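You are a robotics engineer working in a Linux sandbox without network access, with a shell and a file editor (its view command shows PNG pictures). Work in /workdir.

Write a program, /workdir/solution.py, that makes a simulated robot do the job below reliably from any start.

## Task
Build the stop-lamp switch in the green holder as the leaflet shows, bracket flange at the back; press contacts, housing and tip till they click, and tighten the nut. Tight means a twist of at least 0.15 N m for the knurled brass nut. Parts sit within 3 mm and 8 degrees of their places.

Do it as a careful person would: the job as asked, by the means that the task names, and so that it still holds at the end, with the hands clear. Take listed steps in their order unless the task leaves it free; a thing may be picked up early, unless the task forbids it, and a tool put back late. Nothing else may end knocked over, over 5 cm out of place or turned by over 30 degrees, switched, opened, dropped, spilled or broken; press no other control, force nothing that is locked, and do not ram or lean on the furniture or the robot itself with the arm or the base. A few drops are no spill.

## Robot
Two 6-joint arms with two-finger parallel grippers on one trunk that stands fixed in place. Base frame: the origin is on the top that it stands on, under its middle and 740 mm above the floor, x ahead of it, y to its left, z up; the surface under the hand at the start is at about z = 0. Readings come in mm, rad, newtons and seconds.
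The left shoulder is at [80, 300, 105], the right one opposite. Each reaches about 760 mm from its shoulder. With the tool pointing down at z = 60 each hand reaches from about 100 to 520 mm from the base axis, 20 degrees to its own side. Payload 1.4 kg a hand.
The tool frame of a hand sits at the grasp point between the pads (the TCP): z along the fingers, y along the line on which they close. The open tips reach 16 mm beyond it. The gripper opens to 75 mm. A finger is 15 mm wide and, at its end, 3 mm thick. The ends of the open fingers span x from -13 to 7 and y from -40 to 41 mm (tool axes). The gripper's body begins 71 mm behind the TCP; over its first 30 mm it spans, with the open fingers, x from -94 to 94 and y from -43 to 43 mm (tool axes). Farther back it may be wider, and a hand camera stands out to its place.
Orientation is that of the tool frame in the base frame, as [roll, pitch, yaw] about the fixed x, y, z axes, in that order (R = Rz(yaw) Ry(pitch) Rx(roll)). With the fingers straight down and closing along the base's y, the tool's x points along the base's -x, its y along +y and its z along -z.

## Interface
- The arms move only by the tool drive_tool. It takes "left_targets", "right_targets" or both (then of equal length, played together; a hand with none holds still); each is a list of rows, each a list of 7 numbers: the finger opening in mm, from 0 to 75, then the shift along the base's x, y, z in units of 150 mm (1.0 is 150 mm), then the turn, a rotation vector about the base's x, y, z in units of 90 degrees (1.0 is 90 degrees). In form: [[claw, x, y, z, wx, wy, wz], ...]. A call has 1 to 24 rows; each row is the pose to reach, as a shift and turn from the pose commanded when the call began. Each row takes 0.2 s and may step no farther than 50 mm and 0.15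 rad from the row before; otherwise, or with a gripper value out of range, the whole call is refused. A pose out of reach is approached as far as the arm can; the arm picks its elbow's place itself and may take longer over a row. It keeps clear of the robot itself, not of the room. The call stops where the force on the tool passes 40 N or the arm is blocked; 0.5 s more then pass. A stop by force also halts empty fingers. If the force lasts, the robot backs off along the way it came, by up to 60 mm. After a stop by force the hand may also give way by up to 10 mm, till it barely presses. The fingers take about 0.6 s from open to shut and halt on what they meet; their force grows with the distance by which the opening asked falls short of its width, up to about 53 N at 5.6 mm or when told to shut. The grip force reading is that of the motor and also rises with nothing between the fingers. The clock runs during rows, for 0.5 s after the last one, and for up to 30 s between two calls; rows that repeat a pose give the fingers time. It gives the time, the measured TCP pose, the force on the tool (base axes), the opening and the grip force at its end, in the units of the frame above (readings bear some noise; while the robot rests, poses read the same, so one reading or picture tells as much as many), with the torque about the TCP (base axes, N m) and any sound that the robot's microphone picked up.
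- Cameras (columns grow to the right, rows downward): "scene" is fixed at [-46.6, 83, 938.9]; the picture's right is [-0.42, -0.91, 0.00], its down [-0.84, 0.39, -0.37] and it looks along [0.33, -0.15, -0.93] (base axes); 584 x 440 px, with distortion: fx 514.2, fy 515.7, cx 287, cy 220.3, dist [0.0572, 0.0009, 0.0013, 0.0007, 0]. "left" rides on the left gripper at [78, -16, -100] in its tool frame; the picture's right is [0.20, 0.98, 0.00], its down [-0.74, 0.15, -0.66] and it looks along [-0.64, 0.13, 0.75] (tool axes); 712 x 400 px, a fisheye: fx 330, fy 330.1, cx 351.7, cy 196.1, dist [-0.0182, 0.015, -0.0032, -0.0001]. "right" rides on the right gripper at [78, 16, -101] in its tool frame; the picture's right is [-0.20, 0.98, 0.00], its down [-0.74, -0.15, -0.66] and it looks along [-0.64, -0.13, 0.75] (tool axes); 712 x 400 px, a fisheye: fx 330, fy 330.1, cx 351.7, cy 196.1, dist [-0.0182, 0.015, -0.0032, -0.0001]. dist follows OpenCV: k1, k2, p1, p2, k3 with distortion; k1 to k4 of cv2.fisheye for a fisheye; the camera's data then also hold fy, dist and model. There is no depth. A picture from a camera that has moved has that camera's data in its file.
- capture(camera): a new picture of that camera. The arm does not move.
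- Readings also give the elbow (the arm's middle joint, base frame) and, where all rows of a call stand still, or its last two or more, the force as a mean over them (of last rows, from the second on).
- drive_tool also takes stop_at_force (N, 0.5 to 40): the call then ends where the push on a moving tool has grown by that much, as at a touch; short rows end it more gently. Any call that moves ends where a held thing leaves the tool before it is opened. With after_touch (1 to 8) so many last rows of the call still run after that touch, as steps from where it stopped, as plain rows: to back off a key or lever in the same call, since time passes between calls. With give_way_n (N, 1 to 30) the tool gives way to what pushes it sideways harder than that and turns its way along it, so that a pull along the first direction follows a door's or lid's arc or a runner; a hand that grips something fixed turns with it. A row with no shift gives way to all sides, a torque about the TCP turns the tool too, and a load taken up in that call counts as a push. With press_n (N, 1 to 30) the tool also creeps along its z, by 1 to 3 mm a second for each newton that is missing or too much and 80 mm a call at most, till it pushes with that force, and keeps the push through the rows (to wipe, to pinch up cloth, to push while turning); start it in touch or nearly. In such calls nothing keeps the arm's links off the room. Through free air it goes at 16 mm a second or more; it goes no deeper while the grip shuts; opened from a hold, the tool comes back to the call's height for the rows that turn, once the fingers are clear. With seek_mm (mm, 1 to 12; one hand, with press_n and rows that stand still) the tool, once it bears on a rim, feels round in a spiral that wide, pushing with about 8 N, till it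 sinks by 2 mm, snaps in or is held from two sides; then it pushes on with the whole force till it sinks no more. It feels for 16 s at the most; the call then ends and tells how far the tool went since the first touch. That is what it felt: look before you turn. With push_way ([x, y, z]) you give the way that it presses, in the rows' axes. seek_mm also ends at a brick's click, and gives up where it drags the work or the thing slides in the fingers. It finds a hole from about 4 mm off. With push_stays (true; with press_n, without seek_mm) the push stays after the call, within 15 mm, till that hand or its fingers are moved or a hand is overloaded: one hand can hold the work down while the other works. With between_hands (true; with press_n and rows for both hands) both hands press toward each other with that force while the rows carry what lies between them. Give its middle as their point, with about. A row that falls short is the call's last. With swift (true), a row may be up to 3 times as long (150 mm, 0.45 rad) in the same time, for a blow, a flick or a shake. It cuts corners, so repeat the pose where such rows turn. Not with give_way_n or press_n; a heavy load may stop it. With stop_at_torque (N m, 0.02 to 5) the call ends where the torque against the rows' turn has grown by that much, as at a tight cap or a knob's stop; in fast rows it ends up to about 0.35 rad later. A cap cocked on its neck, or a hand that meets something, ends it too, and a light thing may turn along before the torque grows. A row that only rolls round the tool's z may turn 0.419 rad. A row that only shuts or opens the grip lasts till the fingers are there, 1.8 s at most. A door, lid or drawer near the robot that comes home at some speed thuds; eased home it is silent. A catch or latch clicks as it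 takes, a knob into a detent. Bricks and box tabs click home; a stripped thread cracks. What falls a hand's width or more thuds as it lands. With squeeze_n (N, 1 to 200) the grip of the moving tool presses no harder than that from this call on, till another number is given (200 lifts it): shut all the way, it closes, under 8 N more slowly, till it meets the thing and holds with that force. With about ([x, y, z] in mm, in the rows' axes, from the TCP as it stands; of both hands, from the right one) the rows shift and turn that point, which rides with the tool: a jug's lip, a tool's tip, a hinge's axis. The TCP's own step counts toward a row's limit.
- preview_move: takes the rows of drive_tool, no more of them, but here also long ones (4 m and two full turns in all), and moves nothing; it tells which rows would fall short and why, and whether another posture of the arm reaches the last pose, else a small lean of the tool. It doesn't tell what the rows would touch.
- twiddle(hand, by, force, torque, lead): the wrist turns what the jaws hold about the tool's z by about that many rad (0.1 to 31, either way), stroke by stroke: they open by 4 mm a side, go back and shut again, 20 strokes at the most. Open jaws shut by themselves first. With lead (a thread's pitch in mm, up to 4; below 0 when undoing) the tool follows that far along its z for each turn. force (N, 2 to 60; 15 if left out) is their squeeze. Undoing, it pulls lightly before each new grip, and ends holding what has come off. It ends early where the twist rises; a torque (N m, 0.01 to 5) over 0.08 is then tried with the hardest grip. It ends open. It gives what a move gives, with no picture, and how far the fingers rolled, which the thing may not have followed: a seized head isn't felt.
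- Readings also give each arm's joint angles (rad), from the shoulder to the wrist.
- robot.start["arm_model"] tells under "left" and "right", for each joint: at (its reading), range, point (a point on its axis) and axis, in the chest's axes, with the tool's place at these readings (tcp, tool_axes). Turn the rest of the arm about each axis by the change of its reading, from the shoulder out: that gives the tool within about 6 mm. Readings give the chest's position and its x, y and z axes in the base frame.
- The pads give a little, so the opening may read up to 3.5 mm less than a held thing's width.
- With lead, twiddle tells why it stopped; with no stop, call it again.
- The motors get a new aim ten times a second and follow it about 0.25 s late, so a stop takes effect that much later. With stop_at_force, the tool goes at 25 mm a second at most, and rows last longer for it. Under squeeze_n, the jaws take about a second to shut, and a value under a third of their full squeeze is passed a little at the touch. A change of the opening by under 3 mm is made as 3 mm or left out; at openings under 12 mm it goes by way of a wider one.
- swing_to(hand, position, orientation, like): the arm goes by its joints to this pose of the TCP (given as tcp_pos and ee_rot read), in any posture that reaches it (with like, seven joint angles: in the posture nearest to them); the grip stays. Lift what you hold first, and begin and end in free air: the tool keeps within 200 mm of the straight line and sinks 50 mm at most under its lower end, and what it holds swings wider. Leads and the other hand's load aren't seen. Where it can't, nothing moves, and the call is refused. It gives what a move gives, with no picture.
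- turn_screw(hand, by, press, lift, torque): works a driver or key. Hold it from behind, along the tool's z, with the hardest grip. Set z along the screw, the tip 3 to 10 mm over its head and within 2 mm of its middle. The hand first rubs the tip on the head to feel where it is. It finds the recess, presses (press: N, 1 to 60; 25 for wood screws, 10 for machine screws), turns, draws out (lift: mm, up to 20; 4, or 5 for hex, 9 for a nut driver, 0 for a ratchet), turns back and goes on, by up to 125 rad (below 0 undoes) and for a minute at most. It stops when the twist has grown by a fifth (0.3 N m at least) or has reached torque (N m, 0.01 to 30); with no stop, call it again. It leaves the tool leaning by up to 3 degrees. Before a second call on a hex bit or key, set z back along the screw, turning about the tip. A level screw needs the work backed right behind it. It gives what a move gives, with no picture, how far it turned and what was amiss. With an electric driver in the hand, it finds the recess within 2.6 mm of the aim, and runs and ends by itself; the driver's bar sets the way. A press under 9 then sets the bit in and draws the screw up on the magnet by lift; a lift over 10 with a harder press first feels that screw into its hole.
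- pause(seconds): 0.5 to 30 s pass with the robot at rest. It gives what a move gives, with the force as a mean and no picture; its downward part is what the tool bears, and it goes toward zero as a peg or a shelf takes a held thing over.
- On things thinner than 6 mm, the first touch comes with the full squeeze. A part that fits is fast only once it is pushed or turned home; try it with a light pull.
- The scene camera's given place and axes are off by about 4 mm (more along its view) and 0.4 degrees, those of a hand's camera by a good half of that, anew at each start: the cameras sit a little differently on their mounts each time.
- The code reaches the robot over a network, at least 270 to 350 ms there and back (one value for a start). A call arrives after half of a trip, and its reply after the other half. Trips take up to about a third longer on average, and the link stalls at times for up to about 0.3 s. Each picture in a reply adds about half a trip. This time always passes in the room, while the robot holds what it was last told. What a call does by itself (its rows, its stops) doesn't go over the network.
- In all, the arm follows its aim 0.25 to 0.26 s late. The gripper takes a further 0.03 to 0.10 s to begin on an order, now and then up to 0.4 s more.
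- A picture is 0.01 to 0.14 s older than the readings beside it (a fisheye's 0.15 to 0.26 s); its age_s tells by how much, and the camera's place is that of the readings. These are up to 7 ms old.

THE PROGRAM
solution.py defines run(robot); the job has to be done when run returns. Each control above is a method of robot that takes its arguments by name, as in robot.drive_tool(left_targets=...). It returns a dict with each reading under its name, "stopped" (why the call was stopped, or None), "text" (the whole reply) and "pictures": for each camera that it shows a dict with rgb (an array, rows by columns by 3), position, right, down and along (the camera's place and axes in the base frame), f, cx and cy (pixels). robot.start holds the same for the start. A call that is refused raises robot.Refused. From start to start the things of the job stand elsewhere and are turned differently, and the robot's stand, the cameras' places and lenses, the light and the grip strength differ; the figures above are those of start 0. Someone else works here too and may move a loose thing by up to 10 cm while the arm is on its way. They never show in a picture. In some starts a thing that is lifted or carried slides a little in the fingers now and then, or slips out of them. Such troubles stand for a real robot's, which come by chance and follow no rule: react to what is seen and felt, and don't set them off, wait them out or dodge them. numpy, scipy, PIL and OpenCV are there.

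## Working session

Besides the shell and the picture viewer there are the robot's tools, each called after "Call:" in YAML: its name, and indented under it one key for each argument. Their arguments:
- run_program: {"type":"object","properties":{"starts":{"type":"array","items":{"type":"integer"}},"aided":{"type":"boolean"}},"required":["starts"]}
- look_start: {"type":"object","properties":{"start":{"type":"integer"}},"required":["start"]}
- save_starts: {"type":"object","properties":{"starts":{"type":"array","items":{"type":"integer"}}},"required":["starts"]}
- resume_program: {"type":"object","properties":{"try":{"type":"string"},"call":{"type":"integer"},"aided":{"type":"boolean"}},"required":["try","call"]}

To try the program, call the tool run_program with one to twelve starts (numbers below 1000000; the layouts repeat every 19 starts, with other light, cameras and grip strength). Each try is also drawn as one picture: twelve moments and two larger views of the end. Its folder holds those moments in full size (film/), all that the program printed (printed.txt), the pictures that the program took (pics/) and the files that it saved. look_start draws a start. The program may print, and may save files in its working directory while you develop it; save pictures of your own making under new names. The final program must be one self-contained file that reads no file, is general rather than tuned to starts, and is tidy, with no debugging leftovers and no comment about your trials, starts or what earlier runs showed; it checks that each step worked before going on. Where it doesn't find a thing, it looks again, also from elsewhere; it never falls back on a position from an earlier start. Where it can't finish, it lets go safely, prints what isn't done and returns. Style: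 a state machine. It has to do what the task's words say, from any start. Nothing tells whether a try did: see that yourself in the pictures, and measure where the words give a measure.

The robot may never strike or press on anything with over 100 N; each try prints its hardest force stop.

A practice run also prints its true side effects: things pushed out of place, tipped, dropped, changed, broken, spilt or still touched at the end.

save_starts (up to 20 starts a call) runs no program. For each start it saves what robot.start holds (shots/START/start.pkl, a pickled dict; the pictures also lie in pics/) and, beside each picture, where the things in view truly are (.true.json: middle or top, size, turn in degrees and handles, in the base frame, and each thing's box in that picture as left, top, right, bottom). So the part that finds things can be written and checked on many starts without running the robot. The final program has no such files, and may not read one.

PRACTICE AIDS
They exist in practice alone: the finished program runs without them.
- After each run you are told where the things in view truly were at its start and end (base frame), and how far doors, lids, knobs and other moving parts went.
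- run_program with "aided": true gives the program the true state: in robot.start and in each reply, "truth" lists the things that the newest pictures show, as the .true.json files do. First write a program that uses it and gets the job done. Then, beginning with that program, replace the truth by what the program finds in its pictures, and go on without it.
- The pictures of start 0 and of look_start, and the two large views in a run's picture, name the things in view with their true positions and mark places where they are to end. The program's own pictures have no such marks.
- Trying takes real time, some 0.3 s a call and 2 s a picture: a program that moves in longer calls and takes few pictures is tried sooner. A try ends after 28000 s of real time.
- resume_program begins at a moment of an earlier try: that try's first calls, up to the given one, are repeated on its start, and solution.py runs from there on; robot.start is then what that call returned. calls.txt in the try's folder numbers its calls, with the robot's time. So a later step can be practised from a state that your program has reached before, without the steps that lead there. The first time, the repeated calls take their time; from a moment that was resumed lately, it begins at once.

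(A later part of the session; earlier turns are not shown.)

```bash
cd /workdir && ls && wc -l src/* && cat build.sh && cat exp/cfg.py
```

```text
__pycache__
bak
build.sh
cal1.pkl
cal1.py
cal2.py
cal3.py
cal4.py
cal5.py
dev.py
ed.py
exp
fake.py
finger.pkl
ft
ft0.log
ft1.log
ft1.py
ft2.py
ft3.py
ft_res.pk
kin.py
lg
m1.log
m2.log
mc.py
p.py
pics
runs
sheet.py
shots
solution.py
src
start0
t.py
t2.py
t3.py
t4.py
tools.py
v
views.pkl
   244 src/a_geometry.py
   382 src/b_vision.py
   272 src/c_models.py
   378 src/d_arm.py
   252 src/e_bench.py
   306 src/f_find.py
   267 src/g_plan.py
   114 src/h_setup.py
   684 src/i_job.py
  2899 total
#!/bin/bash
# build.sh [exp file]: concatenates src into solution.py, plus an optional development tail
cd /workdir; cat src/*.py "$@" > solution.py; python3 -m py_compile solution.py && rm -rf __pycache__/solution*
```

```bash
cd /workdir && cat src/e_bench.py src/g_plan.py
```

```text
# ---------------------------------------------------------------------------- the bench

class Floor:
    """Where the cameras have seen bare table, and how high whatever covers the rest may be."""

    CELL = 4
    CORNER = np.array([-120, -640])

    def __init__(self):
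        self.free = np.zeros((210, 320), bool)
        self.cells = np.dstack([*np.indices(self.free.shape)]) * self.CELL + self.CORNER
        self.heights = np.zeros(self.free.shape, np.float32)

    def carve(self, view):
        points = np.dstack([self.cells, np.zeros(self.free.shape)])
        pixels = view.project(points)
        rays = unit(points - view.eye)
        bare = sample(cv2.erode(view.tint("table"), np.ones((3, 3))), pixels) > 0.6
        self.free |= bare & view.shows(pixels) & (rays[..., 2] < -0.45) & (rays @ view.pose[:3, 2] > 0.3)

    def outline(self, shape, place, grow):
        """The cells under a shape."""
        mask = np.zeros(self.free.shape, np.uint8)
        for corners in shape.corners:
            hull = cv2.convexHull(np.float32(carry(place, corners)[:, :2] - self.CORNER)[:, ::-1] / self.CELL)
            cv2.fillConvexPoly(mask, hull.round().astype(np.int32), 1)
        return cv2.distanceTransform(1 - mask, cv2.DIST_L2, 3) <= grow / self.CELL

    def explain(self, shape, place):
        top = min(60, carry(place, np.vstack(shape.corners))[:, 2].max())
        self.free |= self.outline(shape, place, 7 + 0.25 * top)

    def update(self, behind):
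        """Large covered patches are the leaflets, leaning back from x = behind on, or the wall."""
        covered = cv2.morphologyEx(np.uint8(~self.free), cv2.MORPH_OPEN, np.ones((3, 3), np.uint8))
        large = cv2.morphologyEx(covered, cv2.MORPH_OPEN, np.ones((15, 15), np.uint8)) > 0
        large = (cv2.dilate(np.uint8(large), np.ones((7, 7), np.uint8)) & covered) > 0
        leaning = large & (self.cells[..., 0] > behind)
        run = np.zeros(self.free.shape)
        for row in range(1, len(run)):
            run[row] = (run[row - 1] + self.CELL) * leaning[row]
        beside = cv2.dilate(np.uint8(self.free & (self.cells[..., 0] > 170)), np.ones((131, 1), np.uint8))
        wall = np.roll(np.cumsum(beside, axis=1) == 0, 5, axis=1) & (self.cells[..., 1] < -440)
        wall[:, :5] = True
        self.small = (covered > 0) & ~large
        self.heights = np.where(wall, 600, np.maximum(run * 1.45, 36 * self.small).clip(0, 270))
        self.beyond = cv2.erode(np.uint8(large), np.ones((7, 7), np.uint8)) > 0
        self.levels = np.r_[5:45:10, 50:300:15]
        self.gaps = np.array([cv2.distanceTransform(np.uint8(self.heights < level), cv2.DIST_L2, 5)
                              for level in self.levels]) * self.CELL - self.CELL / 2

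    def cell(self, points):
        row, column = ((np.asarray(points)[..., :2] - self.CORNER) / self.CELL).round().astype(int).T
        return row.clip(0, self.free.shape[0] - 1), column.clip(0, self.free.shape[1] - 1)

    def distance(self, points):
        """About how far the points are from the things that no model explains."""
        aside = self.gaps[(slice(None), *self.cell(points))]
        above = points[:, 2] - self.levels[:, None] - 5
        return np.where(aside > 0, np.hypot(aside, above.clip(0)), above).min(axis=0)


class Bench:
    """The two arms, all that is known to stand on the table, and safe ways between it."""

    def __init__(self, robot):
        self.robot = robot
        self.right, self.left = Arm(robot, "right"), Arm(robot, "left")
        self.floor = Floor()
        self.things = {"mast": (MAST, pose())}
        for arm in (self.right, self.left):
            self.things[arm.side + " foot"] = (FOOT, pose([*arm.base[:2], 0]))
        self.held, self.shunned, self.ruled_out = {}, [], []
        self.ceiling = 55

    @property
    def holder(self):
        return self.things["holder"][1]

    def other(self, arm):
        return self.left if arm is self.right else self.right

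    def put(self, name, shape, place):
        self.things[name] = (shape, place)

    def loads(self):
        return [(self.held[arm.side][0], arm.tool @ self.held[arm.side][1])
                for arm in (self.right, self.left) if arm.side in self.held]

    def look(self, arm):
        view = arm.look()
        view.other_hands = self.other(arm).solids()
        return view

    def look_from_above(self):
        view = View(self.robot.capture(camera="scene")["pictures"]["scene"])
        view.other_hands = self.right.solids() + self.left.solids()
        return view

    def support(self, point):
        """The height of the fixtures' top, or of the table, under a point."""
        top, foot = np.array([[point[0], point[1], 40.0]]), np.array([point[0], point[1], 0.0])
        shares = [shape.first_hits(carry(inverse(place), top), carry(inverse(place), foot), 0)[0]
                  for shape, place in self.fixtures()]
        return 40 * (1 - min([1] + shares))

    def fixtures(self):
        return [self.things[name] for name in ("holder", "rack", "stand") if name in self.things]

    def near(self, point, radius, skip=()):
        """The things that come within about a radius of a point."""
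        found = []
        for name, (shape, place) in self.things.items():
            local = (point - place[:3, 3]) @ place[:3, :3]
            if name not in skip and norm(local - local.clip(shape.low, shape.high)) < radius:
                found.append((shape, place))
        return found

    def distance(self, points, skip=(), limit=60):
        """The least distance of some points from the known things."""
        middle = points.mean(axis=0)
        radius = np.linalg.norm(points - middle, axis=1).max()
        return min([limit] + [shape.distance(carry(inverse(place), points)).min()
                              for shape, place in self.near(middle, radius + limit, skip)])

    def room(self, points, skip=(), limit=60):
        """The least distance of some points from all that stands on the table."""
        return min(self.distance(points, skip, limit), self.floor.distance(points).min())

    def finger_gap(self, tool, opening, skip=(), things=None):
        """How far the fingers keep from the table and the known things, finely measured."""
        fingers = [tool @ place for place in finger_places(opening)]
        points = np.vstack([carry(place, FINGER_SKIN) for place in fingers])
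        least = min(8, points[:, 2].min()) if things is None else 8
        for shape, place in self.near(tool[:3, 3], 75 + opening / 2, skip) if things is None else things:
            local = carry(inverse(place), points)
            local = local[((local > shape.low - 8) & (local < shape.high + 8)).all(axis=1)]
            apart = shape.distance(local).min() if len(local) else 8
            if apart < least + 3 and shape not in (MAST, FOOT):
                skin = shape.skin(2)
                skin = skin[((skin > local.min(axis=0) - 8) & (skin < local.max(axis=0) + 8)).all(axis=1)] if len(local) else skin
                apart = min([apart] + [FINGER.distance(carry(inverse(finger) @ place, skin)).min(initial=8) for finger in fingers])
            least = min(least, apart)
        return float(least)

    def body_gap(self, arm, joints, skip=()):
        """How far the palm, the camera and the links keep from the table, the things and the upper arm."""
        palm, balls = carry(arm.true.forward(joints)[0], arm.palm.skin(18)), arm.balls(joints)
        links = np.array([self.floor.distance(balls[3:]), MAST.distance(balls[3:])]) - BALL_RADII[3:]
        own = cdist(palm, balls[:5]) - BALL_RADII[:5] - 6
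        return float(min(palm[:, 2].min(), self.room(palm, skip), links.min(), own.min()))

    def arm_gap(self, arm, joints, other_joints=None):
        """How far one arm keeps from the other, less the distance that the robot itself wants."""
        other = self.other(arm)
        postures = [(arm, joints), (other, other.joints if other_joints is None else other_joints)]
        balls = [a.balls(q) for a, q in postures]
        solids = [a.solids(a.true.forward(q)[0]) for a, q in postures]
        hands = [np.vstack([carry(place, shape.skin(18)) for shape, place in hand]) for hand in solids]
        gaps = [(cdist(*balls) - BALL_RADII - BALL_RADII[:, None]).min()]
        gaps += [(cdist(hand, centres) - BALL_RADII).min() for hand, centres in zip(hands, balls[::-1])]
        if np.linalg.norm(hands[0] - solids[1][-1][1][:3, 3], axis=1).min() < 220:
            gaps += [shape.distance(carry(inverse(place), hands[0])).min() for shape, place in solids[1]]
        return float(min(gaps)) - 12

    def clearance(self, arm, joints, other_joints=None):
        """How far an arm in a posture, with its load, keeps from everything."""
        tool = arm.true.forward(joints)[0]
        solids = arm.solids(tool, max(arm.opening, arm.grip))[:2]
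        if arm.side in self.held:
            shape, seat = self.held[arm.side]
            solids.append((shape, tool @ seat))
        points = np.vstack([carry(place, shape.skin(7)) for shape, place in solids])
        return min(points[:, 2].min() - self.ceiling, self.room(points), self.body_gap(arm, joints),
                   self.arm_gap(arm, joints, other_joints))

    def raised(self, arm, joints, rise, inward=0):
        """A posture with the hand higher and nearer the arm's base, leaning if it has to."""
        tool = arm.true.forward(joints)[0]
        radial = unit((tool[:3, 3] - arm.base) * [1, 1, 0])
        for lean in np.arange(0, 60, 4) * DEG:
            aim = nudged(tool, np.r_[rise * Z - inward * radial, np.cross(radial, Z) * lean])
            result = arm.true.solve(aim, joints)
            if arm.true.room(result) > 0.02:
                return result
        return None

    def path_clear(self, arm, waypoints, margin):
        """Whether the way keeps the margin; near its ends, as much of it as they have."""
        postures = [waypoints[0]]
        for a, b in zip(waypoints, waypoints[1:]):
            count = int(np.abs((b - a) * [450, 400, 350, 250, 200, 130]).max() / 14) + 1
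            postures += [a + (b - a) * (i + 1) / count for i in range(count)]
        ends = [self.clearance(arm, joints) for joints in (postures[0], postures[-1])]
        count = len(postures) - 1
        for index in sorted(range(1, count), key=lambda i: -(i & -i)):
            needed = min(margin, ends[0] + 2 * index - 3, ends[1] + 2 * (count - index) - 3)
            if self.clearance(arm, postures[index]) < needed:
                return False
        return True

    def route(self, arm, goal, margin=14, start=None):
        """Joint waypoints from where the arm is to a posture, over and round the things."""
        start = arm.joints if start is None else start
        if self.path_clear(arm, [start, goal], margin):
            return [goal]
        heights = [arm.true.forward(joints)[0][2, 3] for joints in (start, goal)]
        for inward, level in itertools.product((0, 60, 130), (70, 85, 100, 130, 165, 210)):
            vias = []
            for joints, height in zip((start, goal), heights):
                top = self.raised(arm, joints, max(level - height, 0))
                radius = norm((arm.true.forward(joints)[0][:3, 3] - arm.base)[:2])
                pull = min(inward, radius - 200)
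                vias.append([top, self.raised(arm, top, 0, pull)] if pull > 0 and top is not None else [top])
            path = vias[0] + vias[1][::-1] + [goal]
            if all(joints is not None for joints in path) and self.path_clear(arm, [start] + path, margin):
                return path
        return None

    def go(self, arm, goal, margin=14):
        """Takes an arm to a posture, after the other arm has made room if it must."""
        path = None if self.arm_gap(arm, goal) < 5 else self.route(arm, goal, margin)
        other = self.other(arm)
        if path is None and np.abs(other.joints - self.parking(other)).max() > 0.15:
            aside = self.route(other, self.parking(other), 8) or self.route(other, self.parking(other), 2)
            if aside is not None:
                other.travel(aside)
                path = self.route(arm, goal, margin)
        if path is None and self.arm_gap(arm, goal) >= 0:
            path = self.route(arm, goal, 4)
        if path is not None:
            arm.travel(path)
        return path is not None

    def parking(self, arm):
        point = arm.base * [1, 1, 0] + [190, 70 * (arm is self.left), 125]
        return arm.reach(pose(point, arm.attitude(point, 0)))

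    def outlook(self, arm, target, distance, spin=0.0, tilt=0.0, lean=0.0, sight=(0, -0.25, 1)):
        """A posture, free once the other arm is parked, in which the camera sees a point in a given direction."""
        for farther in (0, 20, 45, 80):
            for extra in np.arange(0, 50, 4) * DEG:
                rotation = arm.attitude(target, spin, lean + extra, tilt)
                eye = target - (distance + farther) * rotation @ arm.mount[:3, :3] @ unit(sight)
                joints = arm.reach(pose(eye - rotation @ arm.mount[:3, 3], rotation))
                if joints is not None:
                    if self.clearance(arm, joints, self.parking(self.other(arm))) > 16:
                        return joints
                    break
        return None


# ---------------------------------------------------------------------------- choosing grips

FINGER_ENDS = np.vstack([carry(place, FINGER.corners[0]) for place in finger_places(0)])
HAND_ENDS = np.array([(97, 0, -86), (-94, 0, -71), (-80, 0, -56)])
FINGER_MARKS = [(6, 3, TIP), (1, 3, TIP), (-4.4, 3, TIP), (6, 4.5, 4), (-13, 3.5, 7), (-22, 4, -2), (6, 6.5, -10)]
STOPOVER_COST = 5.0


class Site:
    """A pose in which a part is taken or left, the lift above it and how far it may fall.

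    A part that is left on an edge tips over into another site.
    """

    def __init__(self, name, kind, place, lift, drop=0.0, final=False, lean_cost=1.0, margin=3, tips_to=None):
        self.name, self.kind, self.place, self.tips_to = name, kind, place, tips_to
        self.lift, self.drop, self.final, self.lean_cost, self.margin = lift, drop, final, lean_cost, margin
        self.toll = 0 if final else STOPOVER_COST
        if tips_to:
            self.toll += 1.5 + 3 * norm(gap(place, tips_to.place)[3:])

    def holds(self, bench, arm, grips, takes):
        """The holds that pass the quick tests; takes tells whether for taking, for leaving or for both."""
        poses = np.array([grip.pose for grip in grips])
        widths = np.array([grip.width for grip in grips])
        result = []
        for place in self.kind.variants(self.place):
            tools, rooms = place @ poses, {}
            ends = (tools[:, 2, :3] @ FINGER_ENDS.T).min(axis=1) + tools[:, 2, 3]
            ends = ends - np.abs(tools[:, 2, 1]) * (widths / 2 + 2) + self.drop
            hand = (tools[:, 2, :3] @ HAND_ENDS.T).min(axis=1) + tools[:, 2, 3]
            upright = np.flatnonzero((tools[:, 2, 2] < -0.48) & (np.abs(tools[:, 2, 1]) < 0.5)
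                                     & (ends > -0.3) & (hand > self.margin))
            for index, doubt in zip(upright, self.crowding(bench, tools[upright], widths[upright])):
                tool = tools[index]
                attitude = (self, arm, *tool[:3, :2].round(2).ravel())
                if attitude not in rooms:
                    rooms[attitude] = min(arm.true.room(arm.true.guess(shifted(tool, lift * Z)) - arm.true.errors[:6])
                                          for lift in (0, self.lift))
                if rooms[attitude] > 0.01:
                    lean = np.arccos(min(1, -tool[2, 2])) / (25 * DEG)
                    cost = self.lean_cost * lean ** 2 + 6 * max(0, 0.16 - rooms[attitude]) + 2 * abs(tool[2, 1])
                    result += [Hold(attitude, grips[index], place, taking, cost, doubt) for taking in takes]
        return result

    def crowding(self, bench, tools, widths):
        """A quick guess of what the things round the site add to the cost of each pose of the tool."""
        marks = np.array([(x, side * y, z) for x, y, z in FINGER_MARKS for side in (-1, 1)])
        local = marks + np.sign(marks * Y) * (widths[:, None, None] / 2 + 3)
        points = local @ tools[:, :3, :3].transpose(0, 2, 1) + tools[:, None, :3, 3] + (4 + self.drop) * Z
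        gaps = np.full(len(tools), 8.0)
        for shape, place in bench.near(self.place[:3, 3], self.kind.size / 2 + 40, (self.name,)):
            apart = shape.distance(carry(inverse(place), points.reshape(-1, 3)))
            gaps = np.minimum(gaps, apart.reshape(-1, len(marks)).min(axis=1))
        return 0.6 * (4 - gaps).clip(0) + 4 * (gaps < -1)


class Hold:
    """One grip on a part at one site, to take it or to leave it there, and what that costs."""

    __slots__ = "attitude grip place taking site arm cost doubt checked opening drop".split()

    def __init__(self, attitude, grip, place, taking, cost, doubt):
        self.attitude, self.grip, self.place, self.taking = attitude, grip, place, taking
        self.site, self.arm = attitude[:2]
        self.cost = cost + (grip.cost if taking else self.site.toll)
        self.doubt, self.checked, self.opening, self.drop = doubt, False, grip.width + 8, 0.0

    @property
    def tool(self):
        return self.place @ self.grip.pose

    @property
    def twin(self):
        return inverse(self.site.place) @ self.place

    def check(self, bench):
        """Adds what tight room costs; infinite where the hand doesn't fit."""
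        site, tool = self.site, self.tool
        self.checked, plain, self.cost = True, self.cost, np.inf
        body = np.inf
        for lift in (0, site.lift / 2, site.lift):
            joints = self.arm.reach(shifted(tool, lift * Z))
            body = -1 if joints is None else min(body, bench.body_gap(self.arm, joints, (site.name,)))
            if body < site.margin:
                return
        shunned = sum(norm(gap(other, tool) * [1, 1, 1, 25, 25, 25]) < 14 for other in bench.shunned)
        self.cost = plain + 2.5 * shunned + 0.15 * max(0, 15 - body) + self.fit_fingers(bench)

    def fit_fingers(self, bench):
        """Chooses the opening and the drop; gives what the lack of room round the fingers costs."""
        site, width, skip = self.site, self.grip.width, (self.site.name,)
        if self.taking and bench.finger_gap(self.tool, width + 1.5, things=[(site.kind.shape, self.place)]) < 0:
            return np.inf
        flat = np.ptp(carry(self.place, site.kind.corners)[:, 2]) < 3
        spares, best = (9, 6, 4.5) if self.taking or site.tips_to else (5, 3.6), np.inf
        drops = np.linspace(0, site.drop, 4) if site.drop and not self.taking else [0]
        for spare, drop in itertools.product(spares, drops):
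            extra = 0.25 * (spares[0] - spare) + 0.2 * drop
            if extra >= best:
                continue
            tool = shifted(self.tool, drop * Z)
            near = min(bench.finger_gap(tool, opening, skip) for opening in (width, width + spare))
            if near < (-0.3 if flat else 0.4):
                continue
            aside = min(bench.finger_gap(shifted(tool, lift * Z), width + spare, skip) for lift in (3, 8, 16))
            tips = np.vstack([carry(tool @ place, FINGER.skin(7)) for place in finger_places(width + spare)])
            unknown = bench.floor.distance(tips).min()
            extra += 0.4 * max(0, 1.5 - near) + 0.6 * max(0, 4 - aside) + 0.5 * max(0, 5 - unknown)
            if aside > 0.4 and unknown > -3 and extra < best:
                best, self.opening, self.drop = extra, width + spare, drop
        return best


def cheapest_chain(bench, holds, start, seat):
    """About the cheapest chain of holds from a site, or from a hand's grip, to the seat; and its cost.

    Holds are checked only as a chain needs them. One that disappoints casts doubt on those of its attitude.
    """
    nodes, attitudes = {seat: 0, start: 1}, {}
    links = [(hold.site.tips_to or hold.site, (hold.arm, hold.grip))[::1 if hold.taking else -1] for hold in holds]
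    tails, heads = np.int32([[nodes.setdefault(node, len(nodes)) for node in link] for link in links]).reshape(-1, 2).T
    groups = np.array([attitudes.setdefault(hold.attitude, len(attitudes)) for hold in holds])
    unchecked = np.array([not hold.checked for hold in holds])
    costs = np.array([hold.cost + hold.doubt * (not hold.checked) for hold in holds])
    for checks in range(900):
        weights, ahead = costs + unchecked * (0.4 + 0.012 * checks), np.r_[0, np.full(len(nodes) - 1, np.inf)]
        for _ in range(8):
            np.minimum.at(ahead, tails, weights + ahead[heads])
        if np.isinf(ahead[1]):
            break
        chain = []
        while not chain or heads[chain[-1]]:
            node = heads[chain[-1]] if chain else 1
            chain.append(np.where(tails == node, weights + ahead[heads], np.inf).argmin())
        if not unchecked[chain].any():
            return [holds[index] for index in chain], costs[chain].sum()
        for index in chain[-1:] + chain:
            if unchecked[index]:
                holds[index].check(bench)
                surprise = holds[index].cost - costs[index]
                costs[index], unchecked[index] = holds[index].cost, False
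                costs[unchecked & (groups == groups[index])] += np.clip(0.3 * surprise, 0, 0.7)
                if np.isinf(surprise):
                    break
    return None, np.inf


def free_spots(bench, name, kind, arm):
    """Yields bare places on the table, well apart, where this hand may leave a part for the right hand."""
    def cost(spot):
        radius = norm((spot - bench.right.base)[:2])
        room = bench.room(np.array([spot + 3 * Z]), (name,), 110) - kind.size / 2
        stretch = max(0, norm((spot - arm.base)[:2]) - 380)
        tight = 3 * max(0, 45 - room) + 0.7 * max(0, 90 - room) + 1000 * (room < 15)
        return tight + 0.6 * abs(radius - 255) + stretch + 0.15 * norm(spot - bench.holder[:3, 3])

    spots = sorted((np.array([x, y, 0.0]) for x in range(120, 420, 12) for y in range(-400, 200, 12)), key=cost)
    while spots:
        yield spots[0]
        spots = [spot for spot in spots if norm(spot - spots[0]) > 85]


def stopovers(bench, seat, arm):
    """Yields groups of sites where a part may be left on its way, the likeliest first.

    A sheet may also lie on the rack with its head over the edge, where a hand can lean farther.
    """
    name, kind = seat.name, seat.kind
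    rests = [rest for rest in kind.rests if kind.steadiness(rest) > 0.41]
    if kind.shape.sheets and "rack" in bench.things:
        rack, head = bench.things["rack"][1], heading(rests[0][:3, 2])
        edges = [(side * 11, y, np.pi * (side < 0)) for side in (-1, 1) for y in (-40, -20, 0, 20, 40)]
        edges += [(0, side * 52.4, side * np.pi / 2) for side in (-1, 1)]
        places = [rack @ pose((x, y, RACK.high[2]), turn(Z * (yaw - head))) @ rests[0] for x, y, yaw in edges]
        yield [Site(name, kind, place, 30, margin=6) for place in places
               if bench.distance(carry(place, kind.shape.skin(2)) + 5 * Z, (name,)) > 4]
    for spot in itertools.islice(free_spots(bench, name, kind, arm), 5):
        frames = [(rest, pose(spot, turn(Z * yaw))) for rest in rests for yaw in kind.yaws(rest)[::2]]
        sites = [Site(name, kind, frame @ rest, 30, drop=1.0, margin=6) for rest, frame in frames]
        yield sites
        yield [Site(name, kind, frame @ tilted, 30, drop=5.0, margin=6, tips_to=site)
               for site, (rest, frame) in zip(sites, frames) for tilted in kind.tilts(rest)]


def best_way(bench, seat, source=None, arm=None, grip=None, toll=0.0):
    """The holds that bring a part to its seat, from a site or from a hand's grip; or None.

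    Stopovers are added till the way is cheap enough. The toll is for keeping the grip to the end.
    """
    grips, arms = seat.kind.grips, (bench.right, bench.left)
    holds = seat.holds(bench, bench.right, grips, [False]) if source else []
    if source:
        start, arm = source, arms[bool(source.place[1, 3] > bench.holder[1, 3] + 60)]
        holds += [hold for hand in arms for hold in source.holds(bench, hand, grips, [True])]
    else:
        start, holds = (arm, grip), seat.holds(bench, arm, [grip], [False]) if arm is bench.right else []
        for hold in holds:
            hold.cost += toll
    way, cost = cheapest_chain(bench, holds, start, seat)
    if cost > STOPOVER_COST + 3 and not source:
        holds += seat.holds(bench, bench.right, grips, [False])
    for count, sites in enumerate(stopovers(bench, seat, arm) if cost > STOPOVER_COST + 3 else ()):
        for site, hand in itertools.product(sites, arms):
            if norm((site.place[:3, 3] - hand.base)[:2]) < 500:
                holds += site.holds(bench, hand, grips, [False] if site.tips_to else [True, False])
                holds += site.holds(bench, hand, [grip], [False]) if hand is arm and not source else []
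        way, cost = min((way, cost), cheapest_chain(bench, holds, start, seat), key=lambda found: found[1])
        if cost < 14 + 9 * count or len(holds) > 250000:
            break
    note("way", round(cost, 1), len(holds), sum(h.checked for h in holds), *[show_hold(bench, hold) for hold in way or []])  # dev
    return way


def way_to_watch(bench, shape, place, busy):
    """Waypoints to where the left camera sees a part and the holder from the side, or None."""
    arm, target = bench.left, carry(place, np.vstack(shape.corners).mean(axis=0))
    right_tool = bench.right.true.forward(busy[0])[0]
    right_eye = carry(right_tool, bench.right.mount[:3, 3])
    covers = bench.right.solids(right_tool) + bench.near(target, 200)
    lowest = carry(place, shape.skin(3))
    lowest = lowest[lowest[:, 2] < lowest[:, 2].min() + 14]
    marks = carry(bench.holder, HOLDER.points[HOLDER.points[:, 2] > 7][::12]) + 0.5 * Z

    def merit(eye):
        shares = []
        for points in (lowest, marks):
            hidden = np.zeros(len(points), bool)
            for thing, at in covers:
                hidden |= thing.hides(carry(inverse(at), points), carry(inverse(at), eye), -0.3)
            shares.append(1 - hidden.mean())
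        across = np.sin(angle_between(eye - target, right_eye - target))
        return shares[0] * min(1, 2 * shares[1]) * across * (200 / norm(eye - target)) ** 0.7

    def framed(camera):
        seen = unit(carry(inverse(camera), [target, bench.holder[:3, 3] + 15 * Z]))
        aside = np.abs(seen[:, 0])
        return ((aside < 0.68) & (seen[:, 1] > -0.42) & (seen[:, 1] < np.minimum(0.3, 0.8 * aside - 0.08))
                & (seen[:, 2] > 0)).all()

    def free(joints):
        return all(bench.arm_gap(arm, joints, other) > 9 for other in busy) and bench.clearance(arm, joints) > 8

    toward = heading(arm.base - target)
    eyes = [target + distance * np.array([np.cos(toward + a) * np.cos(e), np.sin(toward + a) * np.cos(e), np.sin(e)])
            for distance in (200, 230, 260, 300) for a in np.arange(-40, 41, 13) * DEG
            for e in np.array([13, 21, 30, 40]) * DEG]
    camera = arm.tool @ arm.mount
    staying = merit(camera[:3, 3]) if framed(camera) and free(arm.joints) else 0
    for value, eye in sorted(((merit(eye), eye) for eye in eyes), key=lambda e: -e[0]):
        if staying > 0.8 * value:
            break
        options = []
        for lean, spin in itertools.product(np.arange(2, 80, 9) * DEG, np.arange(-100, 101, 25) * DEG):
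            rotation = arm.attitude(eye, spin, lean)
            tool = pose(eye - rotation @ arm.mount[:3, 3], rotation)
            tips = carry(tool, TIP * Z)
            if tips[2] > bench.ceiling + 12 and tips[1] > target[1] + 35 and framed(tool @ arm.mount):
                options.append((-norm((tips - right_tool[:3, 3])[:2]), tool))
        for _, tool in sorted(options, key=lambda option: option[0])[:4]:
            joints = arm.reach(tool)
            path = bench.route(arm, joints, 7) if joints is not None and free(joints) else None
            if path is not None:
                return path
    return [] if staying else None
```

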